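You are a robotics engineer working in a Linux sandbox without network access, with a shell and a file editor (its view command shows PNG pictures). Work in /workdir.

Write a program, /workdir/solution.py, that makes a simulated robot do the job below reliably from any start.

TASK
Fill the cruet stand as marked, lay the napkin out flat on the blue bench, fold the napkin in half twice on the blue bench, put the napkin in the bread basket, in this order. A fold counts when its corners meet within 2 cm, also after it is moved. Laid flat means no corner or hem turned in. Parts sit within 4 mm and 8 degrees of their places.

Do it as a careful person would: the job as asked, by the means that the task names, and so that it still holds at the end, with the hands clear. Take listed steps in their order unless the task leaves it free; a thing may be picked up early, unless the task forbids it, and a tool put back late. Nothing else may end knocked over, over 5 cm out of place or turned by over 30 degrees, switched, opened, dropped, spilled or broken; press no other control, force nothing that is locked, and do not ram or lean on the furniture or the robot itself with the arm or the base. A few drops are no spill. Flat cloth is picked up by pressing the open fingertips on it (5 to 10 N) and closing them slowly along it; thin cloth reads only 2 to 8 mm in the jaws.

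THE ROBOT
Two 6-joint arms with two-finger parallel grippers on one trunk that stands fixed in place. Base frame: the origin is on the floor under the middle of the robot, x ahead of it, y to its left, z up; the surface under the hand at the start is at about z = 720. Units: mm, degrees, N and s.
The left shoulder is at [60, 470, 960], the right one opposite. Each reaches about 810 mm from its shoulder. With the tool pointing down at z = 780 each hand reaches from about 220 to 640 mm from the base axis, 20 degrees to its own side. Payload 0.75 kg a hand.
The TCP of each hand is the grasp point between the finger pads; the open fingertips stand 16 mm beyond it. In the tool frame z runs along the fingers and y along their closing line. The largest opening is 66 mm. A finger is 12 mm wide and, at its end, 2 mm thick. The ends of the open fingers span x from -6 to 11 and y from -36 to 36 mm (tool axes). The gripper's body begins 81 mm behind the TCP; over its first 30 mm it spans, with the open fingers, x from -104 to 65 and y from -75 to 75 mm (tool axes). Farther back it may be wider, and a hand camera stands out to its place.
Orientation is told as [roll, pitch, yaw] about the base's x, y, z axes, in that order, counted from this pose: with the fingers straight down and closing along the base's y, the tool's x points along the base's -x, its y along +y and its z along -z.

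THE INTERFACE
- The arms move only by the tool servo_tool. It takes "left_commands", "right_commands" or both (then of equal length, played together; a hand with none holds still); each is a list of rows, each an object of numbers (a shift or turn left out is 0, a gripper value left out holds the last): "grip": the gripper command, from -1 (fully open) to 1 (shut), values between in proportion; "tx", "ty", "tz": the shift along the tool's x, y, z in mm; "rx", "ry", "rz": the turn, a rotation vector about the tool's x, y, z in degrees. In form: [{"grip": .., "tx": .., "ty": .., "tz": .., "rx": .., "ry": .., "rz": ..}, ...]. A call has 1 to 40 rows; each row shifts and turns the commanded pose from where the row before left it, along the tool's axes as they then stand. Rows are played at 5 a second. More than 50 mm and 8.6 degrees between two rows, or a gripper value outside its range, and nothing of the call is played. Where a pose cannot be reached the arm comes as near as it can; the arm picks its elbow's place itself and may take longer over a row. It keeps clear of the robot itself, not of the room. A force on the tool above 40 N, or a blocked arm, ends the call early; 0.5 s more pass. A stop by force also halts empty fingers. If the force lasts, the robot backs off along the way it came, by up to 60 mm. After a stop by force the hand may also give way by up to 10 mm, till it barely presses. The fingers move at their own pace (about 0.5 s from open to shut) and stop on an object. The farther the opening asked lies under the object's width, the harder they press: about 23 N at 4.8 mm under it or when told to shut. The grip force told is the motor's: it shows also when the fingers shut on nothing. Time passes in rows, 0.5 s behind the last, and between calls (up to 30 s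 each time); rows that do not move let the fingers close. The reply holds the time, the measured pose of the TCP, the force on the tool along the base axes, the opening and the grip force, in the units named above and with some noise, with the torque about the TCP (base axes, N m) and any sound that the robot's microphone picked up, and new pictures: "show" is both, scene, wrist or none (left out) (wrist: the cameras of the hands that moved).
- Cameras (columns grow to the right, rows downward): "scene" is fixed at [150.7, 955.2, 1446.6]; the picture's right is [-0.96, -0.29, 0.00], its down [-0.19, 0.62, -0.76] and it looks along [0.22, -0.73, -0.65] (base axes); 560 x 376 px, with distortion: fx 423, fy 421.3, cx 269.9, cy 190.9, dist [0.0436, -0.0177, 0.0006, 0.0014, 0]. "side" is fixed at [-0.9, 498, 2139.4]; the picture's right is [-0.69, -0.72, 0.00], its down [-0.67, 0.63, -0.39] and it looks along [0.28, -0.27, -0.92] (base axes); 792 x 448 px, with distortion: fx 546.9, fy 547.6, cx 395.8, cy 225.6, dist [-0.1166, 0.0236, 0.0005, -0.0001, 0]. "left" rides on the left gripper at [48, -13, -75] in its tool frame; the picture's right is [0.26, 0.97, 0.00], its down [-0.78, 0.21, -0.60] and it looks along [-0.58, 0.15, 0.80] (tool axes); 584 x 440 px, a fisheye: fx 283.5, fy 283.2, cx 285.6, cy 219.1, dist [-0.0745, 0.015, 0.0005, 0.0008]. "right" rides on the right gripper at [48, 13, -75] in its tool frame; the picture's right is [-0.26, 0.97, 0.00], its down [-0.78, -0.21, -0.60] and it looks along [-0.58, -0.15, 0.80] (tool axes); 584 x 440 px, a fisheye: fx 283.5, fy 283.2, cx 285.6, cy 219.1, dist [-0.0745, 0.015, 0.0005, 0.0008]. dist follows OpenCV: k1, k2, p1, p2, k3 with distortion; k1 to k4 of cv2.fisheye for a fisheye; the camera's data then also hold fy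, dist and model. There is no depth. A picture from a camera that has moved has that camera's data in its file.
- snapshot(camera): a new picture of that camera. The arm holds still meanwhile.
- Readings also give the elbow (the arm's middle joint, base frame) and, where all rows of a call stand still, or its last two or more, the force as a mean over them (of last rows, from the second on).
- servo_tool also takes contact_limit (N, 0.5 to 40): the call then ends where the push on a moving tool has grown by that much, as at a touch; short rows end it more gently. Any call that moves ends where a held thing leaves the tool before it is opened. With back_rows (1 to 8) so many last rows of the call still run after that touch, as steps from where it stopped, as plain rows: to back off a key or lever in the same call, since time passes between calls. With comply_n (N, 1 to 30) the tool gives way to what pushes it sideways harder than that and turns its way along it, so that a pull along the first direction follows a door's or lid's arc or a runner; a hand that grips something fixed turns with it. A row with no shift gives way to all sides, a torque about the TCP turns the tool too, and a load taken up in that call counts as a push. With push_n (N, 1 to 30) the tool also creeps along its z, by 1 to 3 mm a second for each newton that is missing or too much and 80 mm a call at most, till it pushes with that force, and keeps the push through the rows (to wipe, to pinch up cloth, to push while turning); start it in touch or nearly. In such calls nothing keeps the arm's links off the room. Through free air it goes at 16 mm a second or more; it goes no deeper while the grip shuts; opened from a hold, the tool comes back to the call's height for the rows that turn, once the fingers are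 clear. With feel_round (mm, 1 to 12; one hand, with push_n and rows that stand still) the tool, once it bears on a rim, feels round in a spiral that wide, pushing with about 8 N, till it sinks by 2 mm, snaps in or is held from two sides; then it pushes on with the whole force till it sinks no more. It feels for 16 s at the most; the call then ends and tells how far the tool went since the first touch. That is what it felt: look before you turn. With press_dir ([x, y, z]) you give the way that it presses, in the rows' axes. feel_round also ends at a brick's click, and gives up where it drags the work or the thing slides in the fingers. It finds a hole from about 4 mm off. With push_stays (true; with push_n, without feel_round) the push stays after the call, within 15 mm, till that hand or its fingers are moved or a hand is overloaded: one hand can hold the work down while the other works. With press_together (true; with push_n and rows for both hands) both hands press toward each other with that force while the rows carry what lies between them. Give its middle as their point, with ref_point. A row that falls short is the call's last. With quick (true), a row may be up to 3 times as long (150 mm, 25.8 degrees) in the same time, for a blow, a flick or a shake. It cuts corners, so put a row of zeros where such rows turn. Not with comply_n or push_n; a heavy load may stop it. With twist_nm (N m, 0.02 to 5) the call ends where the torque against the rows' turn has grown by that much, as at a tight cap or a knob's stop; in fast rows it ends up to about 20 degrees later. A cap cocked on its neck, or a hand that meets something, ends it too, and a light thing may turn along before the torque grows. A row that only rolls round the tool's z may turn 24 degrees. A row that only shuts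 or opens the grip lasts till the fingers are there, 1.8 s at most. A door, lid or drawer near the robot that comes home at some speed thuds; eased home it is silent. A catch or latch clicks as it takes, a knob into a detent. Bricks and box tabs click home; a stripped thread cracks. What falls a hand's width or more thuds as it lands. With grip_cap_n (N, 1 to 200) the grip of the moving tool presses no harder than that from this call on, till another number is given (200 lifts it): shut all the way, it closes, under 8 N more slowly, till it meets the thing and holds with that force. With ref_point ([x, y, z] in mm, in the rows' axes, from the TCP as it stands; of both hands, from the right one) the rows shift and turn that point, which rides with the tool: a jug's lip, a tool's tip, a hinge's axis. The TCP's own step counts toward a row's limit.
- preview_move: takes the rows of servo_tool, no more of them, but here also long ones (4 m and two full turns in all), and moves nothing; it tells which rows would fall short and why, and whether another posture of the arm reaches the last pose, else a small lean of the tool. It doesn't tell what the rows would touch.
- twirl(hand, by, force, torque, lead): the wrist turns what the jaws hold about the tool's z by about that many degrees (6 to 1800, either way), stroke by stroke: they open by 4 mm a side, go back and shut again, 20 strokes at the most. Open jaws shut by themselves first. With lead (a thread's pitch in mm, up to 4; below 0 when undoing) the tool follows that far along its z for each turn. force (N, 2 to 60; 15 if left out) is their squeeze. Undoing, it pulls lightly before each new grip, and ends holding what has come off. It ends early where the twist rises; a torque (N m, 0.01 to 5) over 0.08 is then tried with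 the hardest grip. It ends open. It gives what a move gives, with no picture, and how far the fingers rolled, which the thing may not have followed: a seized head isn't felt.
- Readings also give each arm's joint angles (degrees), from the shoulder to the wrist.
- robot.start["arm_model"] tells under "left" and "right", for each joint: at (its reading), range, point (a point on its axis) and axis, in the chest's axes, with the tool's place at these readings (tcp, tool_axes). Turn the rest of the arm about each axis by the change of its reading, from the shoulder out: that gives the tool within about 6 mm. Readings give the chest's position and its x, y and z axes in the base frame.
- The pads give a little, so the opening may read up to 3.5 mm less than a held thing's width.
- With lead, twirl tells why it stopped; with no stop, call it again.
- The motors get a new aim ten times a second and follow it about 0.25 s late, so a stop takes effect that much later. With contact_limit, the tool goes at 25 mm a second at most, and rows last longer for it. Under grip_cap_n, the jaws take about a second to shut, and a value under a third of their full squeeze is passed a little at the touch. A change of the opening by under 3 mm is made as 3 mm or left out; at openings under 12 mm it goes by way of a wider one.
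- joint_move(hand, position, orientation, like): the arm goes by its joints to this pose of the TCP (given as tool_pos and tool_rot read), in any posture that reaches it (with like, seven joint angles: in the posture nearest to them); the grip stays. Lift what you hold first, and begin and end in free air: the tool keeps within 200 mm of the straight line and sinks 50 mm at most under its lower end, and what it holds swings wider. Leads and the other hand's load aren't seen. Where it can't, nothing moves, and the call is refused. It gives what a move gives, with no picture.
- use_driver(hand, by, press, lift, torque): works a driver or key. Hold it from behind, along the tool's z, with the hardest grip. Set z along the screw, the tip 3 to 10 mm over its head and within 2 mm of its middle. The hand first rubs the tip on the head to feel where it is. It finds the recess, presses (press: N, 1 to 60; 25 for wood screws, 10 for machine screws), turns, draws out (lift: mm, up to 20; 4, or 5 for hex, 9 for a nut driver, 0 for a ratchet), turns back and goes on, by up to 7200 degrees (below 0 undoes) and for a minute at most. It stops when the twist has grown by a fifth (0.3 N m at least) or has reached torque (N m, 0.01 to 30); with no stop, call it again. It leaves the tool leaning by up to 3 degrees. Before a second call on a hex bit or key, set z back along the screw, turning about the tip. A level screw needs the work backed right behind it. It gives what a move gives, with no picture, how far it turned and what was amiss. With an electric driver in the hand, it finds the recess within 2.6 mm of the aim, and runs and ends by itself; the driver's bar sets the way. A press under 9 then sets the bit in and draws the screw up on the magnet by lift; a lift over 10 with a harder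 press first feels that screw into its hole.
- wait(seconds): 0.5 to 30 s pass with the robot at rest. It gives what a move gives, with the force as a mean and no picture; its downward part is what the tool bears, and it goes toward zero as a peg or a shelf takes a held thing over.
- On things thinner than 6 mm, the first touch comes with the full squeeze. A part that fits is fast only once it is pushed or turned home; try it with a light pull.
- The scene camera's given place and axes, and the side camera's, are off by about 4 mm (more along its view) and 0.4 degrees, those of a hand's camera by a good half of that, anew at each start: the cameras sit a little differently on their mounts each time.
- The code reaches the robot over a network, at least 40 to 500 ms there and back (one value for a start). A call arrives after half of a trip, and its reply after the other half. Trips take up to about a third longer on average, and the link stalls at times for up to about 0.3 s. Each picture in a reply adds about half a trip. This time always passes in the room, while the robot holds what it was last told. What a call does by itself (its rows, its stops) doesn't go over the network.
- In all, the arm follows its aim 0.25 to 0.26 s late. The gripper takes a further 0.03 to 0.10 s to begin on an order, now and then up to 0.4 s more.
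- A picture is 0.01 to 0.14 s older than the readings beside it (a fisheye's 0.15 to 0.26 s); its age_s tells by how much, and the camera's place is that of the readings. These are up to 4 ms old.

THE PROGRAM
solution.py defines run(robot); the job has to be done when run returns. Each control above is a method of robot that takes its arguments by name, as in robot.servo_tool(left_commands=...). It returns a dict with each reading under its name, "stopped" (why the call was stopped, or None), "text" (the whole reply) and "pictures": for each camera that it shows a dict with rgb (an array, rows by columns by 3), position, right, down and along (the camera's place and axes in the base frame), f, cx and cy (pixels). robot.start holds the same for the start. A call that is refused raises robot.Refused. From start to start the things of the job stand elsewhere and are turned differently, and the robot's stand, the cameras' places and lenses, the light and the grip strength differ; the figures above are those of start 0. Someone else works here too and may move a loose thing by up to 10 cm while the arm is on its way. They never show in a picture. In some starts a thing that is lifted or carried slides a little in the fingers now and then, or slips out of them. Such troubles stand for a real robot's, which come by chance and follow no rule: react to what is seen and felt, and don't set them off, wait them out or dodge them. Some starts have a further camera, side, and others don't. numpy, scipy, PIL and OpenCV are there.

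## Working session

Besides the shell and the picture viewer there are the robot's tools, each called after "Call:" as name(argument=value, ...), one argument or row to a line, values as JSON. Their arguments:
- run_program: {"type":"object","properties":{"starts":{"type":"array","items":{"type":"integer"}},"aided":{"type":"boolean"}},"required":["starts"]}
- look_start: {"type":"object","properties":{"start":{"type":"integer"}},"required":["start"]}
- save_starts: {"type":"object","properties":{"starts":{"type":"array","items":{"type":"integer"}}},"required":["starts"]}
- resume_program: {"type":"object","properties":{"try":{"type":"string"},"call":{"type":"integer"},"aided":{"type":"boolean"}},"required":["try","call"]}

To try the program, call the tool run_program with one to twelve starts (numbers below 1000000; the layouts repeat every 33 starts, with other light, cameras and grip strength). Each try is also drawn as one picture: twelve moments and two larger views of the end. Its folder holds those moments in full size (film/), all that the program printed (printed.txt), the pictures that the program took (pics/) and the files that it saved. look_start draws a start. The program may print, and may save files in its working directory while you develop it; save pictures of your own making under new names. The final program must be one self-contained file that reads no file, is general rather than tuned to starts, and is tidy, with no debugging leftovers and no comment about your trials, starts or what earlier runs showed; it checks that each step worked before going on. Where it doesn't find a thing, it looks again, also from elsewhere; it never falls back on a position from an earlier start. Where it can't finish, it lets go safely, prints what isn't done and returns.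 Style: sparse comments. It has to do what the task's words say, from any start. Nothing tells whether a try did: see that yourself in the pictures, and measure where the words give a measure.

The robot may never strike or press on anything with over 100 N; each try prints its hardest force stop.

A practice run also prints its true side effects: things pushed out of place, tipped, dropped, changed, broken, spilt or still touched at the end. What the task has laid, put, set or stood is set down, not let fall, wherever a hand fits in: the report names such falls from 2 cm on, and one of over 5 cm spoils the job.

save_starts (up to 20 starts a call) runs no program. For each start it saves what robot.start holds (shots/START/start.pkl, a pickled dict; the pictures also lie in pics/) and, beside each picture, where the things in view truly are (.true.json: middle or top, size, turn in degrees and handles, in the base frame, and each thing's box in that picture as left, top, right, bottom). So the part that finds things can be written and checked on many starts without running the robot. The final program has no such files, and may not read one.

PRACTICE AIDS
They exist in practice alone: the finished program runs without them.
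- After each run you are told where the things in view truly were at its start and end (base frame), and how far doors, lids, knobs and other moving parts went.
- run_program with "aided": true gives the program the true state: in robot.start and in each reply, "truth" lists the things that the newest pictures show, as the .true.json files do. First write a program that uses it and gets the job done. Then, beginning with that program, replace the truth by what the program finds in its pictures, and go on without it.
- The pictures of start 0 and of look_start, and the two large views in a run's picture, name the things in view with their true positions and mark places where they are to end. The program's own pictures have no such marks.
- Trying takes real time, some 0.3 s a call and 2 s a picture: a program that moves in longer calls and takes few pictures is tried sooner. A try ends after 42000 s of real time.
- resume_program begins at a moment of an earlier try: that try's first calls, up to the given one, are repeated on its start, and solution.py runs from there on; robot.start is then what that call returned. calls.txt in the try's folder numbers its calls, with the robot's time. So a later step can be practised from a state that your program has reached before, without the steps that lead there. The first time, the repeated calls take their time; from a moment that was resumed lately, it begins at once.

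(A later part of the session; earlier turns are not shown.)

```bash
cd /workdir/dev; wc -l parts/*.py; cat parts/75_scoop.py
```

```text
   398 parts/10_base.py
   253 parts/20_stand.py
   173 parts/30_room.py
   243 parts/40_things.py
   160 parts/50_survey.py
    86 parts/52_mover.py
   463 parts/55_fill.py
   280 parts/60_napkin.py
   580 parts/70_cloth.py
   306 parts/75_scoop.py
   151 parts/80_job.py
  3093 total


# ---------------------------------------------------------------- taking several layers by their faces

SLOPE, FLIP = 38.0, 165.0
ARCH, GATHER = 62.0, 17.0
FINGER = 4.0  # how far the fingertips' middle lies from the tool's axis
OVER_RIM = [(35, 85, 45), (-25, 92, 45), (-70, 82, 45), (-110, 62, 45), (-160, 40, 48)]  # before the rim, up, slope


def sloped(arm, tip, way, slope, flip=0, width=0):
    """The pose that slopes down along a heading, rolled about its axis, with its lower fingertip at a point."""
    yaw = way + 90 * arm.side
    axes = tool_axes([arm.side * (slope - 90), 0, yaw]) @ about_z(-arm.side * flip)
    return tipped(tip + width / 2 * axes[:, 1] * np.sign(axes[2, 1]), axes, yaw + arm.side * flip)


def cloth_at(view, points):
    """Which points show cloth, in a patch that holds some bench too."""
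    rgb = sample(smooth(view, 0.8), view.project(points))
    red, warm, _ = hues(rgb)
    least = max(np.percentile(warm, 10) + 0.12, -0.05)
    cloth = rgb[..., 0] - rgb[..., 2] > least * (rgb[..., 0] + rgb[..., 2]) + 6
    cloth &= rgb[..., 0] > 0.2 * rgb[cloth].max(initial=0)
    patches, count = ndimage.label(ndimage.binary_opening(cloth, np.ones((3, 3))))
    if not count:
        raise Mishap("the napkin's hem was not found")
    checks = ndimage.sum(red > 0.12, patches, 1 + np.arange(count))
    return np.isin(patches, 1 + np.flatnonzero(checks >= min(checks.max(), 8)))


class Scoop:
    """An edge that a hand takes from outside; places count from a corner along it, inward and up."""

    def __init__(self, arm, corner, along, middle, gape=40, deep=24):
        self.arm, self.corner, self.along, self.gape, self.deep = arm, corner, unit(along), gape, deep
        across = toward(heading(along) + 90)
        self.inward = across * np.sign(across @ (middle - corner))
        self.axes = np.array([[*self.along, 0], [*self.inward, 0], UP])
        self.grasp = 40.0

    def point(self, *place):
        return at_height(self.corner, BENCH_Z) + np.stack(np.broadcast_arrays(*place), -1) @ self.axes

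    def place(self, point):
        return (point - self.point(0, 0, 0)) @ self.axes.T

    def pose(self, inside, height, width=0, flip=0, slope=SLOPE, ahead=0):
        return sloped(self.arm, self.point(self.grasp + ahead, inside, height), heading(self.inward), slope, flip, width)

    def fingertip(self):
        pose = self.arm.pose()
        closing = tool_axes(pose[3:])[:, 1]
        return self.place(tip_of(pose) - self.arm.width / 2 * closing * np.sign(closing[2]))

    def find_corner(self, view, size=36):
        """The place of the cloth's corner."""
        steps = np.arange(size, -20, -0.5)
        score = (cloth_at(view, self.point(steps[:, None], steps, 3)) - 0.5).cumsum(0).cumsum(1)
        print("corner", steps[list(np.unravel_index(score.argmax(), score.shape))])
        return np.minimum(steps[list(np.unravel_index(score.argmax(), score.shape))], (20, 30))

    def follow_corner(self, view):
        self.corner = self.point(*self.find_corner(view), 0)[:2]

    def edge(self, view):
        """The cloth's lower edge, taken to rise upright from where it lies on the bench."""
        points = self.point(np.arange(-20, 112.0)[:, None], np.arange(-15, 24, 0.5), 1)
        cloth = cloth_at(view, points)
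        if cloth.any(1).sum() < 50:
            raise Mishap("the napkin's hem was not found")
        seen, eye = self.place(points[np.arange(len(points)), cloth.argmax(1)][cloth.any(1)]), self.place(view.position)
        seen = seen[np.argmin(seen[:10, 1] + 0.5 * seen[:10, 0]):]
        return eye + (seen - eye) * (np.percentile(seen[:, 1], 20) - eye[1]) / (seen - eye)[:, 1:2]


def mouth(edge):
    """Where a finger finds the most room under an edge, and that room."""
    places = edge[0, 0] + np.arange(75)
    heights = np.interp(places, edge[:, 0], edge[:, 2])
    feet = [np.argmin(heights[:25] + 0.1 * places[:25]), 40 + np.argmin(heights[40:] + 0.1 * places[40:])]
    heights -= np.polyval(np.polyfit(places[feet], heights[feet], 1), places)
    room = ndimage.minimum_filter1d(heights, 11)
    best = 14 + np.argmax((room + 0.5 * ndimage.uniform_filter1d(heights, 11))[14:60])
    return places[best] + 1, room[best]


class Folder:
    def __init__(self, hands):
        self.hands, self.rig, self.survey, self.room = hands, hands.rig, hands.survey, hands.room

    def together(self, scoops, route, speed, width=None, **options):
        grips = None if width is None else {scoop.arm: grip_for(width) for scoop in scoops}
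        if self.rig.move({scoop.arm: route(scoop) for scoop in scoops}, speed, grips, **options):
            raise Mishap("the napkin could not be carried")

    def jaws(self, scoops, pose, first, last):
        """Opens or shuts the jaws while the lower finger stays."""
        widths = np.r_[np.linspace(first, last, int(abs(last - first) / 7) + 2)[1:], last]
        self.rig.play({scoop.arm: [pose(scoop, width) for width in widths] for scoop in scoops},
                      {scoop.arm: [grip_for(width) for width in widths] for scoop in scoops})

    def slide_in(self, scoop, clear=2.0, level_till=6):
        """Feels for the bench beside the cloth and leads the lower finger in just clear of it; returns its height."""
        self.together([scoop], lambda s: [s.pose(-18, 5, s.gape)], 100, scoop.gape)
        self.rig.settle([scoop.arm], 1.5, 3)
        self.together([scoop], lambda s: [s.pose(-18, -4, s.gape)], 20, pressing=True)
        floor, trim = scoop.fingertip()[2], 1.0
        for inside in (-16, -12, -8, -4, *range(0, scoop.deep + 1, 6)):
            height = floor + clear + max(inside - level_till, 0) / 10
            self.rig.move({scoop.arm: [scoop.pose(inside, height + trim, scoop.gape)]}, 40, pressing=True)
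            _, reached, up = scoop.fingertip()
            trim += 0.5 * (height - up) + 0.5 * (inside - reached > 2)
            print((scoop.fingertip() - [scoop.grasp, inside, floor]).round(1).tolist(), end=" ")
        self.debug("under", [scoop])
        return floor

    def clamp(self, scoop, height):
        self.together([scoop], lambda s: [s.pose(s.deep, height, s.gape)], 50)
        self.jaws([scoop], lambda s, width: s.pose(s.deep, height, width), scoop.gape, 0)
        print("clamp", scoop.arm.width, scoop.fingertip())
        self.debug("clamped", [scoop])
        return scoop.arm.width

    def take_hems(self, scoop, aside):
        """Clamps the strip's open corner while the other hand arches the hems; tells whether it has both layers."""
        rig, hands, arm, other = self.rig, self.hands, scoop.arm, self.rig.other(scoop.arm)
        over = lambda *place: sloped(other, scoop.point(48 + aside, *place), heading(-scoop.inward), 52, -90)
        rig.travel({arm: [scoop.pose(-26, 14, scoop.gape)], other: [over(45, 50)]}, 120, {other: grip_for(ARCH)})
        scoop.follow_corner(rig.look(arm))
        rig.travel({arm: [scoop.pose(-30, 6, scoop.gape)], other: [over(28, 14)]}, 90)
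        rig.settle([other], 1.5, 3)
        hands.touch_down({other: over(28, 6)}, 10)
        for gather in (GATHER, GATHER + 6, GATHER + 12):
            hands.work_jaws({other: other.goal}, {other: 1.6 * scoop.along}, ARCH - gather)
            self.debug("arched", [scoop])
            edge = scoop.edge(rig.look(arm))
            place, room = mouth(edge)
            print("mouth", edge[0], place, room)
            if room > 2.5:
                break
        scoop.corner, scoop.grasp = scoop.point(0, min(edge[0, 1], 4), 0)[:2], place + FINGER
        floor = self.slide_in(scoop, 0.5) if room > 2.5 else None
        hands.work_jaws({other: other.goal}, {other: 1.2 * scoop.along}, ARCH)
        scoop.grasp = 36
        place = (-28, 50) if floor is None else (scoop.deep, floor + 3)
        self.together([scoop], lambda s: [s.pose(*place, s.gape, ahead=-3)], 30)
        self.debug("slid", [scoop])
        hands.unload([other])
        rig.travel({other: [over(46, 18), over(95, 75)]}, 100)
        if floor is None:
            return False
        self.clamp(scoop, floor + 3)
        end = scoop.find_corner(rig.look(arm), 45)[0]
        scoop.corner, scoop.grasp = scoop.corner + end * scoop.along, scoop.grasp - end
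        self.together([scoop], lambda s: [s.pose(s.deep, 45, ahead=12)], 70)
        if self.has_all(scoop):
            return True
        self.give_back([scoop])
        return False

    def take_crease(self, scoop):
        """Clamps the crease as near to its end as it can be caught."""
        for scoop.grasp in (24, 40, 60):
            self.together([scoop], lambda s: [s.pose(-16, 80, 0, -45, 46), s.pose(-26, 14, s.gape)], 150, scoop.gape)
            scoop.follow_corner(self.rig.look(scoop.arm))
            if self.clamp(scoop, self.slide_in(scoop) + 3) > 0.6:
                break

    def give_back(self, scoops):
        """Lays lifted edges down where they were."""
        self.together(scoops, lambda s: [s.pose(s.deep, 22, ahead=4), s.pose(s.deep, 9, ahead=-4)], 60)
        self.jaws(scoops, lambda s, width: s.pose(s.deep, 9, width, ahead=-4), 0, 28)
        self.together(scoops, lambda s: [s.pose(-18, 9, 28, ahead=-4), s.pose(-28, 50, 28)], 60)

    def let_go(self, creased, open_):
        """Lowers the turned end and lets its open corner spring off the fingers while it is taut, then its crease."""
        heights = {open_: 12, creased: 22}
        over = lambda s, inside, width=0, up=0: s.pose(inside, heights[s] + up, width, FLIP, SLOPE + 5)
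        self.together(heights, lambda s: [over(s, s.deep)], 60, pressing=True)
        print("tips", [(end.fingertip() - [end.grasp, end.deep, heights[end]]).round(1) for end in (creased, open_)])
        open_.deep -= 11
        self.together([open_], lambda s: [over(s, s.deep)], 40, pressing=True)
        self.debug("laid", heights)
        for scoop, gape in ((open_, 16), (creased, 30)):
            self.jaws([scoop], lambda s, width: over(s, s.deep, width), 0, gape)
            self.together([scoop], lambda s: [over(s, -18, gape), over(s, -28, gape, 55)], 60)
            self.debug("off")

    def withdraw(self, scoops, flip=0):
        self.together(scoops, lambda s: [s.pose(-40, 200, 16, flip * share, ahead=150 - 80 * share - s.grasp)
                                         for share in np.linspace(1, 0, 5)], 200)

    def has_all(self, scoop):
        """Whether no cloth is left lying under a lifted corner."""
        view, points = self.rig.look(scoop.arm), scoop.point(np.arange(0, 21, 2)[:, None], np.arange(4, 25, 2), 2)
        under = np.mean(hues(sample(smooth(view, 1), view.project(points)))[1] > 0)
        print("under", under)
        self.debug("lifted", [scoop])
        return under < 0.04 and scoop.arm.width > 0.6

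    def tauten(self, held, drawn):
        """Lifts the clamped end and draws it taut; tells whether it held."""
        for drawn.deep in range(drawn.deep, -40, -7):
            self.together([held, drawn], lambda s: [s.pose(s.deep, 68, ahead=25)], 70, pressing=drawn.deep < 10)
            lag = sum(scoop.fingertip()[1] - scoop.deep for scoop in (held, drawn))
            print("lag", drawn.deep, lag)
            if drawn.deep < 10 and lag > 4:
                break
        drawn.deep += lag + 3
        return lag > 2

    def take_end(self, creased, open_, aside):
        """Lifts the strip's end by both corners; tells whether all its layers came along."""
        rig, arm = self.rig, open_.arm
        above = sloped(creased.arm, open_.point(48, 100, 180), heading(-open_.inward), 52, -90)
        rig.travel({arm: [open_.pose(*place, 0, -45, 46) for place in ((-70, 200), (-24, 65))],
                    creased.arm: [above, raised(above, -60)]}, 220, {arm: grip_for(open_.gape)})
        if not self.take_hems(open_, aside):
            return False
        self.together([open_], lambda s: [s.pose(s.deep, 10, ahead=-2)], 70)
        self.take_crease(creased)
        if self.tauten(open_, creased) and self.has_all(open_) and creased.arm.width > 0.6:
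            return True
        self.give_back([creased, open_])
        return False

    def arc(self, start, end, share):
        """A pose on the way of a corner that is turned over onto another; halfway the hand lies level."""
        ahead, high = (1 - np.cos(np.pi * share)) / 2, np.sin(np.pi * share)
        first, last = start.point(start.grasp, start.deep, 16), end.point(end.grasp + 14, end.deep, 32)
        tip = first + ahead * (last - first) + (153 - start.grasp) * high * UP
        for slope in np.arange(SLOPE + 5 * share - 40 * high ** 2, 50, 2):
            pose = sloped(start.arm, tip, heading(start.inward), slope, FLIP * share)
            if self.room.clearance(start.arm, pose, 0) > 15:
                break
        return pose

    def fold_over(self, napkin, aside):
        """Turns the near end of the strip over onto its far end; returns the open corner that it covered, if any."""
        rig = self.rig
        far_left, near_left, near_right, far_right = napkin.upright
        sides = (rig.left, near_left, far_left, 40, 14), (rig.right, near_right, far_right, 28, 24)
        ends = {Scoop(arm, near, far - near, napkin.middle, *bite): Scoop(arm, far, near - far, napkin.middle)
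                for arm, near, far, *bite in sides}
        creased, open_ = ends
        if not self.take_end(creased, open_, aside):
            self.withdraw(ends)
            return None
        for start, end in ends.items():
            end.grasp, end.deep = start.grasp + 3, start.deep - 3
        span = lambda scoops: np.subtract(*(s.point(s.grasp, s.deep, 0)[:2] for s in scoops)) @ open_.inward
        ends[creased].deep += span(ends.values()) - span(ends)
        print("left", ends[creased].deep)
        self.together(ends, lambda s: [self.arc(s, ends[s], share / 12) for share in range(3, 13)], 110, pressing=True)
        self.debug("over", ends.values())
        for end in ends.values():
            end.corner = end.corner + end.find_corner(rig.look(end.arm))[0] * end.along
        self.let_go(*ends.values())
        self.withdraw(list(ends.values()), FLIP)
        return ends[open_]

    def turn_stack(self, napkin):
        """Slides the stack under the open fingertips till its crease, which lies near, faces the basket."""
        hands, arm, basket = self.hands, self.rig.right, self.room.basket
        _, left, right, _ = napkin.upright
        inward = heading(left - right) - 90
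        holds = [hold for _, hold in hands.holds(arm, napkin.middle, inward - 45, 66, tilts=2)]
        hold = min(holds, key=lambda hold: abs(hold.yaw - 45) - abs(hold.pitch))
        spin, shift = wrap(basket[2] + 90 - inward), basket[:2] + 355 * toward(basket[2] + 90) - hold.point
        route = np.array([hold.pose(hold.point + share * shift, 2, share * spin, (1 - share) * hold.pitch)
                          for share in np.linspace(0, 1, 7)])
        hands.approach({arm: raised(route[0], 18)}, 66)
        self.rig.settle([arm], 2, 2)
        pressed = hands.touch_down({arm: route[0]}, 6)[arm] - route[0]
        self.rig.move({arm: route[1:] + pressed}, 40, pressing=True)
        hands.lift_off([arm])

    def stow(self, napkin, aside, thickness):
        """Draws the stack by its crease over the rim into the basket; tells whether it got hold of it."""
        arm, basket = self.rig.right, self.room.basket
        _, _, near, far = napkin.upright
        crease = Scoop(arm, near, far - near, napkin.middle)
        rim = Scoop(arm, basket[:2] + BASKET_HALF * toward(basket[2] + 90), toward(basket[2]), napkin.middle)
        crease.grasp, rim.grasp = norm(far - near) / 2 + aside, aside
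        self.together([crease], lambda s: [s.pose(-16, height, s.gape) for height in (200, 20)], 160, crease.gape)
        self.slide_in(crease, 0, 16)
        if self.clamp(crease, 16) < thickness:
            self.give_back([crease])
            return False
        route = [crease.pose(crease.deep, 45)] + [rim.pose(*step[:2], slope=step[2]) for step in OVER_RIM]
        self.together([rim], lambda s: route + [s.pose(-186, 24, slope=58)], 70)
        self.debug("laid")  # dev
        self.jaws([rim], lambda s, width: s.pose(-186, 22, width, slope=62), 0, 18)
        self.together([rim], lambda s: [s.pose(*at, 18, slope=72) for at in ((-200, 28), (-210, 45), (-210, 100))], 50)
        return True

    def see_stowed(self):
        arm, basket = self.rig.right, self.room.basket
        pose = viewpoint(arm, at_height(basket, BASKET_FLOOR), basket[2], 5, 330)
        napkin = Napkin([self.survey.see(arm, pose + [aside, 0, 0, 0, 0, 0]) for aside in (-40, 40)],
                        self.room, BASKET_FLOOR + 6)
        if napkin.area < 0.08 * SIDE ** 2 or not self.room.in_basket(napkin.outline):
            raise Mishap("the napkin is not in the basket")
        self.hands.debug("stowed", napkin)
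        return napkin
```

```bash
cd /workdir/dev; cat parts/80_job.py
```

```text
# ---------------------------------------------------------------- the job

ATTEMPTS = 20
CREEP = 3.0  # how far the strip's resting end is drawn aside by the second fold
STRIP_SPREAD, STACK_SPREAD = 13.0, 17.0  # how far apart the layers' corners may be reckoned to lie


def require(condition, trouble):
    if not condition:
        raise Mishap(trouble)


class Attempt:
    """One go at folding and stowing the flat napkin.

    Offsets tell how far corners stand back from the outermost one, across the first fold and along it.
    """

    def __init__(self, folder):
        self.folder, self.hands, self.survey = folder, folder.hands, folder.survey
        self.tip = self.weave = self.overhangs = self.upper = self.lower = self.bottom = None

    def top_offset(self, napkin, index, signs, z=BENCH_Z + 4):
        self.tip, offset = self.hands.inspect(napkin, index, signs, z)
        return offset

    def judge(self, offsets, most):
        spread = max(norm(np.subtract(a, b)) for a, b in itertools.combinations(offsets, 2))
        print("JUDGE", np.round(offsets, 1).tolist(), spread.round(1))
        require(spread < most, "the napkin's corners do not meet")

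    def judge_stack(self, top):
        second = np.where(np.minimum(top, self.bottom) > 3, 0, top + self.upper)
        self.judge([top, second, self.bottom, self.bottom + self.lower], STACK_SPREAD)

    def fold_once(self, flat):
        self.weave = flat.weave()
        self.overhangs = self.hands.halve(flat)

    def check_strip(self):
        strip = self.hands.see("fold1")
        self.tip = strip.upright[3]
        require(strip.is_strip(), "the first fold is crooked")
        self.upper = self.top_offset(strip, 2, self.weave[::-1] * [-1, 1])[::-1]
        self.lower = np.maximum(self.top_offset(strip, 3, self.weave), [self.overhangs[0], 0.75 * self.upper[1]])
        self.judge([[0, 0], self.upper, self.lower, [max(self.overhangs[1], 0), 0]], STRIP_SPREAD)
        return strip

    def fold_again(self):
        for aside in (0, 8, -5, 13):
            covered = self.folder.fold_over(self.check_strip(), aside)
            if covered:
                break
        require(covered, "the strip's layers were not all caught")
        square = self.hands.see("fold2")
        require(square.is_square(), "the second fold is crooked")
        top = self.top_offset(square, 3, -self.weave)
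        print("covered", covered.corner, self.tip)
        self.bottom = np.maximum(-covered.place(at_height(self.tip, BENCH_Z))[1::-1] - [CREEP, 0], 0)
        self.judge_stack(top)
        return square

    def stow(self, square):
        self.survey.park(self.hands.rig.left)
        self.survey.see_basket()
        self.folder.turn_stack(square)
        for aside, thickness in ((0, 2.35), (12, 2.35), (-12, 2.35), (6, 1.7), (-6, 1.7)):
            square = self.hands.see("turned")
            self.tip = square.upright[0]
            require(square.is_square(), "the folds came open")
            if self.folder.stow(square, aside, thickness):
                break
        square = self.folder.see_stowed()
        self.tip = square.upright[0]
        require(square.is_square(), "the folds came open")
        self.judge_stack(self.top_offset(square, 0, -self.weave, BASKET_FLOOR + 5))


class Job:
    def __init__(self, robot):
        self.rig = Rig(robot)
        self.survey = Survey(self.rig)
        self.mover = Mover(self.rig, self.survey)
        self.filler = Filler(self.rig, self.survey, self.mover)
        self.hands = Hands(self.rig, self.survey)
        self.folder = Folder(self.hands)

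    def do_napkin(self):
        tip = None
        for _ in range(ATTEMPTS):
            attempt = Attempt(self.folder)
            try:
                attempt.fold_once(self.hands.flatten(() if tip is None else self.hands.undo(tip)))
                return attempt.stow(attempt.fold_again())
            except Mishap as mishap:
                print("mishap", mishap)
                self.hands.put_down()
                tip = attempt.tip
        raise Unfinished("the napkin is not folded in the basket")

    def clear_bench(self):
        self.survey.park(self.rig.left)
        self.survey.see_basket()
        self.survey.park(self.rig.right)
        self.survey.find_stand()
        self.mover.make_room()

    def free_hands(self):
        if self.filler.held:
            self.filler.recover()
        self.hands.put_down()

    def attempt(self, step):
        """Carries out a step, beginning it again after a mishap."""
        for _ in range(3):
            try:
                return step()
            except Mishap as mishap:
                trouble = mishap
                with contextlib.suppress(Mishap):
                    self.free_hands()
        raise Unfinished(trouble)

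    def finish(self):
        self.mover.put_back()
        self.folder.see_stowed()
        self.survey.park(self.rig.right)

    def give_up(self, troubles):
        for step in (self.free_hands, self.mover.put_back):
            with contextlib.suppress(*troubles):
                step()


def run(robot):
    job = Job(robot)
    steps = {"filling the cruet stand": lambda: job.filler.fill(job.survey.begin()),
             "making room on the bench": job.clear_bench,
             "spreading and folding the napkin and putting it in the basket": job.do_napkin,
             "putting the stand and the basket back": job.finish}
    troubles = (Unfinished, Mishap, robot.Refused, ValueError, IndexError, cv2.error)
    for index, step in enumerate(steps.values()):
        try:
            job.attempt(step)
        except troubles as trouble:
            job.give_up(troubles)
            print("Stopped: %s. Not done: %s." % (trouble, "; ".join(list(steps)[index:])))  # keep
            return
    print("The cruet stand is filled and the folded napkin is in the bread basket.")  # keep
```

```bash
cd /workdir/dev; cat parts/70_cloth.py | head -330
```

```text
# ---------------------------------------------------------------- handling the napkin

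BITE = 45.0
INSET = 15.5
HANG = 285.0
HEM = 15.0
BACK, DRAG = 16.0, 24.0
FLIP_SPIN = 45.0
RIDGE, RIDGE_FORCE = 38.0, 10
CURL = 9.0  # a tip that stands up more than this gets tucked in by the first fold
DRIFT = 4.0  # how far the fingertips creep toward the robot as they are pressed down


class Hold:
    """A pinch at a point; its fingers close along a heading, which leads into the cloth."""

    def __init__(self, arm, point, inward, yaw, pitch, width=BITE):
        self.arm, self.point, self.inward = arm, np.asarray(point, float), inward
        self.yaw, self.pitch, self.width = yaw, pitch, width
        self.spin, self.last_pitch = 0, pitch
        self.shut = self.point + width / 2 * toward(inward)

    def pose(self, xy, height=0, spin=0, pitch=None):
        yaw = self.yaw + spin
        axes = tool_axes([0, self.pitch if pitch is None else pitch, yaw])
        return tipped(at_height(xy, TOUCH_Z + height), axes, yaw)

    def carried(self, xy, height, spin=0, pitch=None):
        return leaned(self.arm, self.pose(xy, height, spin, pitch))


class Hands:
    def __init__(self, rig, survey):
        self.rig, self.survey, self.room = rig, survey, survey.room
        self.width, self.chance = BITE, np.random.default_rng(0)

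    def look(self, target):
        arms = self.rig.arms
        self.rig.travel({arm: [within_reach(arm, raised(arm.goal, max(0, 930 - arm.goal[2])), 3),
                               self.survey.overview(arm, target)] for arm in arms}, 220, {arm: -1 for arm in arms})
        return [self.rig.look(arm) for arm in arms]

    def see(self, tag="look"):
        for target in ([430.0, 0], [400.0, -150], [400.0, 150]):
            napkin = Napkin(self.look(np.array(target)), self.room)
            if napkin.area > 0.08 * SIDE ** 2:
                self.debug(tag, napkin)
                return napkin
        raise Unfinished("the napkin was not found")

    def stereo_poses(self, arm, point):
        radial = heading(point - arm.shoulder[:2])
        aside = np.r_[85 * toward(radial + 90), 0, 0, 0, 0]
        for distance, slant in itertools.product(range(200, 400, 25), (5, 15, -5, 25, 35)):
            pose = viewpoint(arm, at_height(point, BENCH_Z), radial, slant, distance)
            if all(in_reach(arm, pose + way * aside, 6) and self.room.clearance(arm, pose + way * aside, 66) > 20
                   for way in (-1, 0, 1)):
                return pose - aside, pose + aside
        raise Mishap("the napkin could not be seen from near")

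    def see_near(self, arm, point, z=BENCH_Z + 3):
        first, second = self.stereo_poses(arm, point)
        view = self.survey.see(arm, first)
        self.rig.travel({arm: [second]}, 220)
        near = Napkin([view, self.rig.look(arm)], self.room, z)
        self.debug("near", None, (near.views, point))
        if not near.area:
            raise Mishap("the napkin's corner was not found")
        return near

    def inspect(self, napkin, index, signs, z=BENCH_Z + 4):
        """Looks from near at a corner of the folded napkin; returns it, and how far the top layer stands back."""
        corner, after, _, before = np.roll(napkin.upright, -index, 0)
        axes = unit(np.array([after, before]) - corner)
        self.debug("args", None, (corner, axes, signs, z))
        return self.see_near(self.rig.right, corner + 14 * axes.sum(0), z).layers(corner, axes, signs)

    def curled_tip(self, napkin, last, most):
        """A tip of the open napkin that is more curled than that, if there is one."""
        for arm in self.rig.arms:
            own = sorted(napkin.tips, key=lambda tip: -arm.side * tip[0][1])[:2]
            for tip, inward, _ in sorted(own, key=lambda tip: -sum(norm(tip[0] - point) for point in last)):
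                curl = self.see_near(arm, tip + 20 * inward).curl(tip, inward)
                print("curl", tip, round(curl, 1))
                if curl > most:
                    return tip
            self.survey.park(arm)
        return None

    def level_pitches(self, arm, xy, yaw, width):
        """The tilts at which both fingertips can be set on a point, the least first."""
        for pitch in sorted(range(-48, 49, 6), key=abs):
            pose = tipped(at_height(xy, TOUCH_Z), tool_axes([0, pitch, yaw]), yaw)
            if in_reach(arm, pose, 4) and self.room.clearance(arm, pose, width) > 5:
                yield pitch

    def holds(self, arm, point, inward, width=BITE, leeway=(0,), tilts=1):
        """Possible pinches at a point, with their costs, the cheapest first."""
        radial, found = heading(point - arm.shoulder[:2]), []
        for off, flip in itertools.product(leeway, (0, 180)):
            yaw = radial + wrap(inward + off - 90 + flip - radial)
            for pitch in itertools.islice(self.level_pitches(arm, point, yaw, width), tilts):
                cost = abs(off) + 0.7 * abs(pitch) + 0.1 * abs(yaw - radial)
                found.append((cost, Hold(arm, point, inward + off, yaw, pitch, width)))
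        return sorted(found, key=lambda entry: entry[0])

    def pairs(self, options):
        """Pinches for both hands that leave each other room."""
        for pair in sorted(itertools.product(*options), key=lambda pair: pair[0][0] + pair[1][0]):
            holds = [hold for _, hold in pair]
            if between_hands(self.rig.arms, [hold.pose(hold.point) for hold in holds], holds[0].width) > 30:
                yield holds

    def touch_down(self, poses, force=7):
        """Lowers the fingertips till both bear on what is under them; returns the goals that keep them so."""
        pushes = {arm: arm.give(-(force[arm] if isinstance(force, dict) else force) * UP) for arm in poses}
        goals = {arm: pose + pushes[arm] for arm, pose in poses.items()}
        for _ in range(6):
            self.rig.move({arm: [goal] for arm, goal in goals.items()}, 40, pressing=True)
            done = True
            for arm, pose in poses.items():
                now = arm.pose()
                held, roll = now[2] - goals[arm][2], pose[3] - now[3]
                if held < -0.6 * pushes[arm][2]:
                    goals[arm][2], done = now[2] + pushes[arm][2], False
                if abs(roll) > 0.2:
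                    goals[arm][3], done = goals[arm][3] + roll, False
            if done:
                break
        return goals

    def work_jaws(self, goals, inward, width, draw=0):
        """Shuts or opens the jaws on the bench; the finger that lies toward inward stands still, or draws back."""
        travel = max(abs(width - arm.width) for arm in goals)
        done = np.r_[np.linspace(0, 1, int(travel / 4.5) + 2)[1:], 1, 1]
        paths, grips = {}, {}
        for arm, goal in goals.items():
            closing = tool_axes(goal[3:])[:, 1]
            shift = closing * (closing[:2] @ inward[arm]) * ((arm.width - width) / 2 - draw)
            paths[arm] = goal + done[:, None] * np.r_[shift, 0, 0, 0]
            grips[arm] = arm.grip + done * (grip_for(width) - arm.grip)
        self.rig.play(paths, grips, pressing=True)

    def unload(self, arms):
        self.rig.play({arm: [raised(arm.pose(), rise) for rise in (-2, 1, 1, 1, 3)] for arm in arms}, pressing=True)

    def lift_off(self, arms):
        self.unload(arms)
        self.rig.travel({arm: [within_reach(arm, raised(arm.pose(), 70), 3)] for arm in arms})

    def approach(self, poses, width):
        rig = self.rig
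        rig.travel({arm: [within_reach(arm, raised(pose, 180) + [0, 40 * arm.side, 0, 0, 0, 0], 4), raised(pose, 60)]
                    for arm, pose in poses.items()}, 220, {arm: grip_for(width) for arm in poses})
        rig.travel({arm: [raised(pose, 12)] for arm, pose in poses.items()}, 90)

    def bite(self, poses, inward, width, force=7):
        """Presses the open fingertips on the cloth and gathers it between them."""
        self.rig.settle(list(poses), 1.5, 3)
        goals = self.touch_down(poses, force)
        self.work_jaws(goals, inward, width)
        self.unload(poses)

    def pinch(self, poses, inward, width, force=7):
        self.approach(poses, width)
        self.debug("hover")
        self.bite(poses, inward, 0, force)
        print("pinch", [(arm.width, tip_of(arm.pose()).round(1)) for arm in poses])

    def fits(self, holds, route, width=4):
        arms = [hold.arm for hold in holds]
        return all(all(in_reach(arm, pose, 3) and self.room.clearance(arm, pose, width) > 4 for arm, pose in zip(arms, poses))
                   and (len(arms) == 1 or between_hands(arms, poses, width) > 22) for poses in route)

    def carry(self, holds, route, speed=150, **options):
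        stopped = self.rig.move({hold.arm: poses for hold, poses in zip(holds, zip(*route))}, speed, **options)
        if stopped or min(hold.arm.width for hold in holds) < 0.6:
            print("lost", stopped, [hold.arm.width for hold in holds])
            raise Mishap("the napkin could not be carried")

    def put_down(self):
        """Lowers whatever cloth is still held to the bench and lets go."""
        rig = self.rig
        holding = [arm for arm in rig.arms if arm.grip > 0 and arm.width > 0.6]
        for arm in rig.arms:
            if arm not in holding:
                self.survey.go(arm, self.survey.parking(arm), 66)
        routes = {}
        for arm in holding:
            tip = tip_of(arm.pose())
            xy = tip[:2] if len(holding) == 2 else np.array([400, 110 * arm.side])
            routes[arm] = [leaning(arm, at_height(np.maximum(xy, (290, -999)), z), arm.goal[5])
                           for z in (tip[2], TOUCH_Z + 25)]
        if routes:
            rig.move(routes, 120)
            rig.set_grip({arm: grip_for(40) for arm in holding})
            rig.travel({arm: [within_reach(arm, raised(arm.pose(), 70), 3)] for arm in holding})

    def bar(self, holds, middle, span, height, across=90, share=1):
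        """Poses for both hands with their fingertips on a level line, by that share turned for laying."""
        return [hold.carried(np.asarray(middle) + hold.arm.side * span / 2 * toward(across), height, share * hold.spin,
                             hold.pitch + share * (hold.last_pitch - hold.pitch)) for hold in holds]

    def lay_route(self, holds, span, way, flip):
        """From hanging to lying; it drags the hem a little where it first touches."""
        bar = lambda x, height: self.bar(holds, [x, 0], span, height)
        lasts = range(int(min(590, self.room.ledge[0] - 75)), 500, -15) if way > 0 else range(285, 340, 10)
        for last in lasts:
            pitches = [next(self.level_pitches(hold.arm, [last, hold.arm.side * span / 2], hold.yaw + hold.spin, 25), None)
                       for hold in holds]
            if None in pitches:
                continue
            for hold, pitch in zip(holds, pitches):
                hold.last_pitch = pitch
            for first in range(215, 260, 15) if way > 0 else range(int(min(660, self.room.ledge[0] - 25)), 540, -15):
                route = [bar(first, HANG + 15), bar(first + way * 70, HANG - 28), bar(last - way * (DRAG + 10 * flip), 30)]
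                if self.fits(holds, route):
                    return route
        return None

    def land(self, holds, poses, way=0):
        """Sets the pinched tips down moving backward, so that they trail outward, and unrolls the pinch."""
        rig = self.rig
        inward = {hold.arm: toward(hold.inward + hold.spin) for hold in holds}
        back = lambda hold, pose, by, height: hold.pose(tip_of(pose)[:2] + by * inward[hold.arm], height, hold.spin,
                                                        hold.last_pitch)
        rig.settle(list(inward), 3, 2)
        self.carry(holds, [[back(hold, pose, by, height) for hold, pose in zip(holds, poses)]
                           for by, height in ((2, 18), (BACK, 3))], 40, pressing=True)
        goals = self.touch_down({hold.arm: back(hold, pose, BACK, 0) for hold, pose in zip(holds, poses)}, 4)
        self.debug("landed")
        self.work_jaws(goals, inward, min(holds[0].width + 4, 66), BACK)
        if way:
            rig.move({arm: [arm.goal + [way * (DRAG + 3), 0, 0, 0, 0, 0]] for arm in inward}, 50, pressing=True)
        self.lift_off(inward)

    def take(self, holds):
        floor = lambda point: (BASKET_FLOOR - BENCH_Z) * self.room.in_basket(point)
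        self.pinch({hold.arm: hold.pose(hold.point, floor(hold.point)) for hold in holds},
                   {hold.arm: toward(hold.inward) for hold in holds}, holds[0].width)

    def corner_holds(self, arm, corner, count=6):
        point = corner.tip + (INSET + self.width / 2) * toward(corner.inward)
        return self.holds(arm, point, corner.inward, self.width, (0, 15, -15, 30, -30, 45, -45))[:count]

    def plan_spread(self, corners, body, flip):
        arms = self.rig.arms
        way = 1 if wrap(heading(body - corners[1].tip) - heading(corners[0].tip - corners[1].tip)) > 0 else -1
        for holds in itertools.islice(self.pairs(list(map(self.corner_holds, arms, corners))), 8):
            for hold, corner in zip(holds, corners):
                hold.spin = wrap(90 + 90 * way + hold.arm.side * way * (FLIP_SPIN if flip else 45) - corner.inward)
            if not self.lay_route(holds, 250, -way if flip else way, flip):
                continue
            line, middle = holds[0].shut - holds[1].shut, (holds[0].shut + holds[1].shut) / 2
            route = [self.bar(holds, middle + f * ([420, 0] - middle), norm(line) - 6 * f, 60 + 280 * f,
                              heading(line) + f * wrap(90 - heading(line)), f) for f in np.linspace(0, 1, 5)]
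            if self.fits(holds, route):
                return holds, route, -way if flip else way, flip
        return None

    def stretch(self, holds, span):
        arms = self.rig.arms
        for want in np.arange(span + 6, 345, 12):
            self.carry(holds, [self.bar(holds, [420, 0], want, 340)], 60, pressing=True)
            span = norm(tip_of(arms[0].pose()) - tip_of(arms[1].pose()))
            if want - span > 5:
                break
        print("span", span.round(), [arm.width for arm in arms])
        return span - 2

    def spread(self, holds, route, way, flip):
        """Lifts the napkin by two tips, draws it taut between them and lays it out."""
        self.take(holds)
        self.carry(holds, route[:1], 90)
        self.carry(holds, route[1:])
        span = self.stretch(holds, norm(holds[0].shut - holds[1].shut))
        lay = self.lay_route(holds, span, way, flip)
        if lay is None:
            raise Mishap("the napkin could not be carried")
        self.carry(holds, [[raised(pose, 30) for pose in lay[0]], lay[0]])
        self.rig.settle(self.rig.arms, 4, 2)
        self.debug("start")
        self.carry(holds, lay[1:], 120)
        self.debug("laid")
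        self.land(holds, lay[-1], 0 if flip else way)

    def plan_trail(self, corner, twist):
        options = sorted((entry for arm in self.rig.arms for entry in self.corner_holds(arm, corner)), key=lambda entry: entry[0])
        for _, hold in options:
            side = hold.arm.side
            first = np.array([290.0, -150 * side])
            for last in np.array([[570, 220], [570, 180], [570, 140], [520, 140]]) * [1, side]:
                hold.spin = wrap(heading(first - last) - hold.inward + twist)
                hold.last_pitch = next(self.level_pitches(hold.arm, last, hold.yaw + hold.spin, 50), None)
                if hold.last_pitch is None:
                    continue
                above = np.array([400.0, 0])
                route = [[hold.carried(hold.shut, 60)], [hold.carried(hold.shut + 0.5 * (above - hold.shut), 300)],
                         [hold.carried(above, 450, hold.spin / 2, 0)], [hold.carried(first, 440, hold.spin, 0)],
                         [hold.carried(first + 0.2 * (last - first), 340, hold.spin, 0)],
                         [hold.carried(last, 30, hold.spin, hold.last_pitch)]]
                if self.fits([hold], route):
                    return [hold], route
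        return None

    def trail(self, holds, route):
        """Lifts the napkin by one tip till it hangs, and draws it out across the bench."""
        self.survey.park(self.rig.other(holds[0].arm))
        self.take(holds)
        self.carry(holds, route[:1], 90)
        self.carry(holds, route[1:4])
        self.debug("start")
        self.carry(holds, route[4:], 130)
        self.land(holds, route[-1])

    def open_out(self, napkin, last, flip=False, twist=0, daring=0):
        """Lays the napkin out anew, by corners far from the last points.

        With flip its other face comes up; with a twist it is laid on its edge, so that a fold falls open.
        """
        def worth(corner):
            trailing = min([norm(corner.tip - point) for point in last], default=0) > 200
            usual = np.clip(corner.trueness, 0, 0.8) + 0.3 * (corner.opening < 105) + 0.3 * trailing
            return (1 - corner.opening / 100 if twist else usual) + daring * self.chance.random()

        worths = {corner: worth(corner) for corner in napkin.corners}
        corners = sorted(worths, key=worths.get, reverse=True)
        pairs = [(a, b) for a, b in itertools.permutations(corners[:6], 2) if 150 < norm(a.tip - b.tip) < 350]
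```

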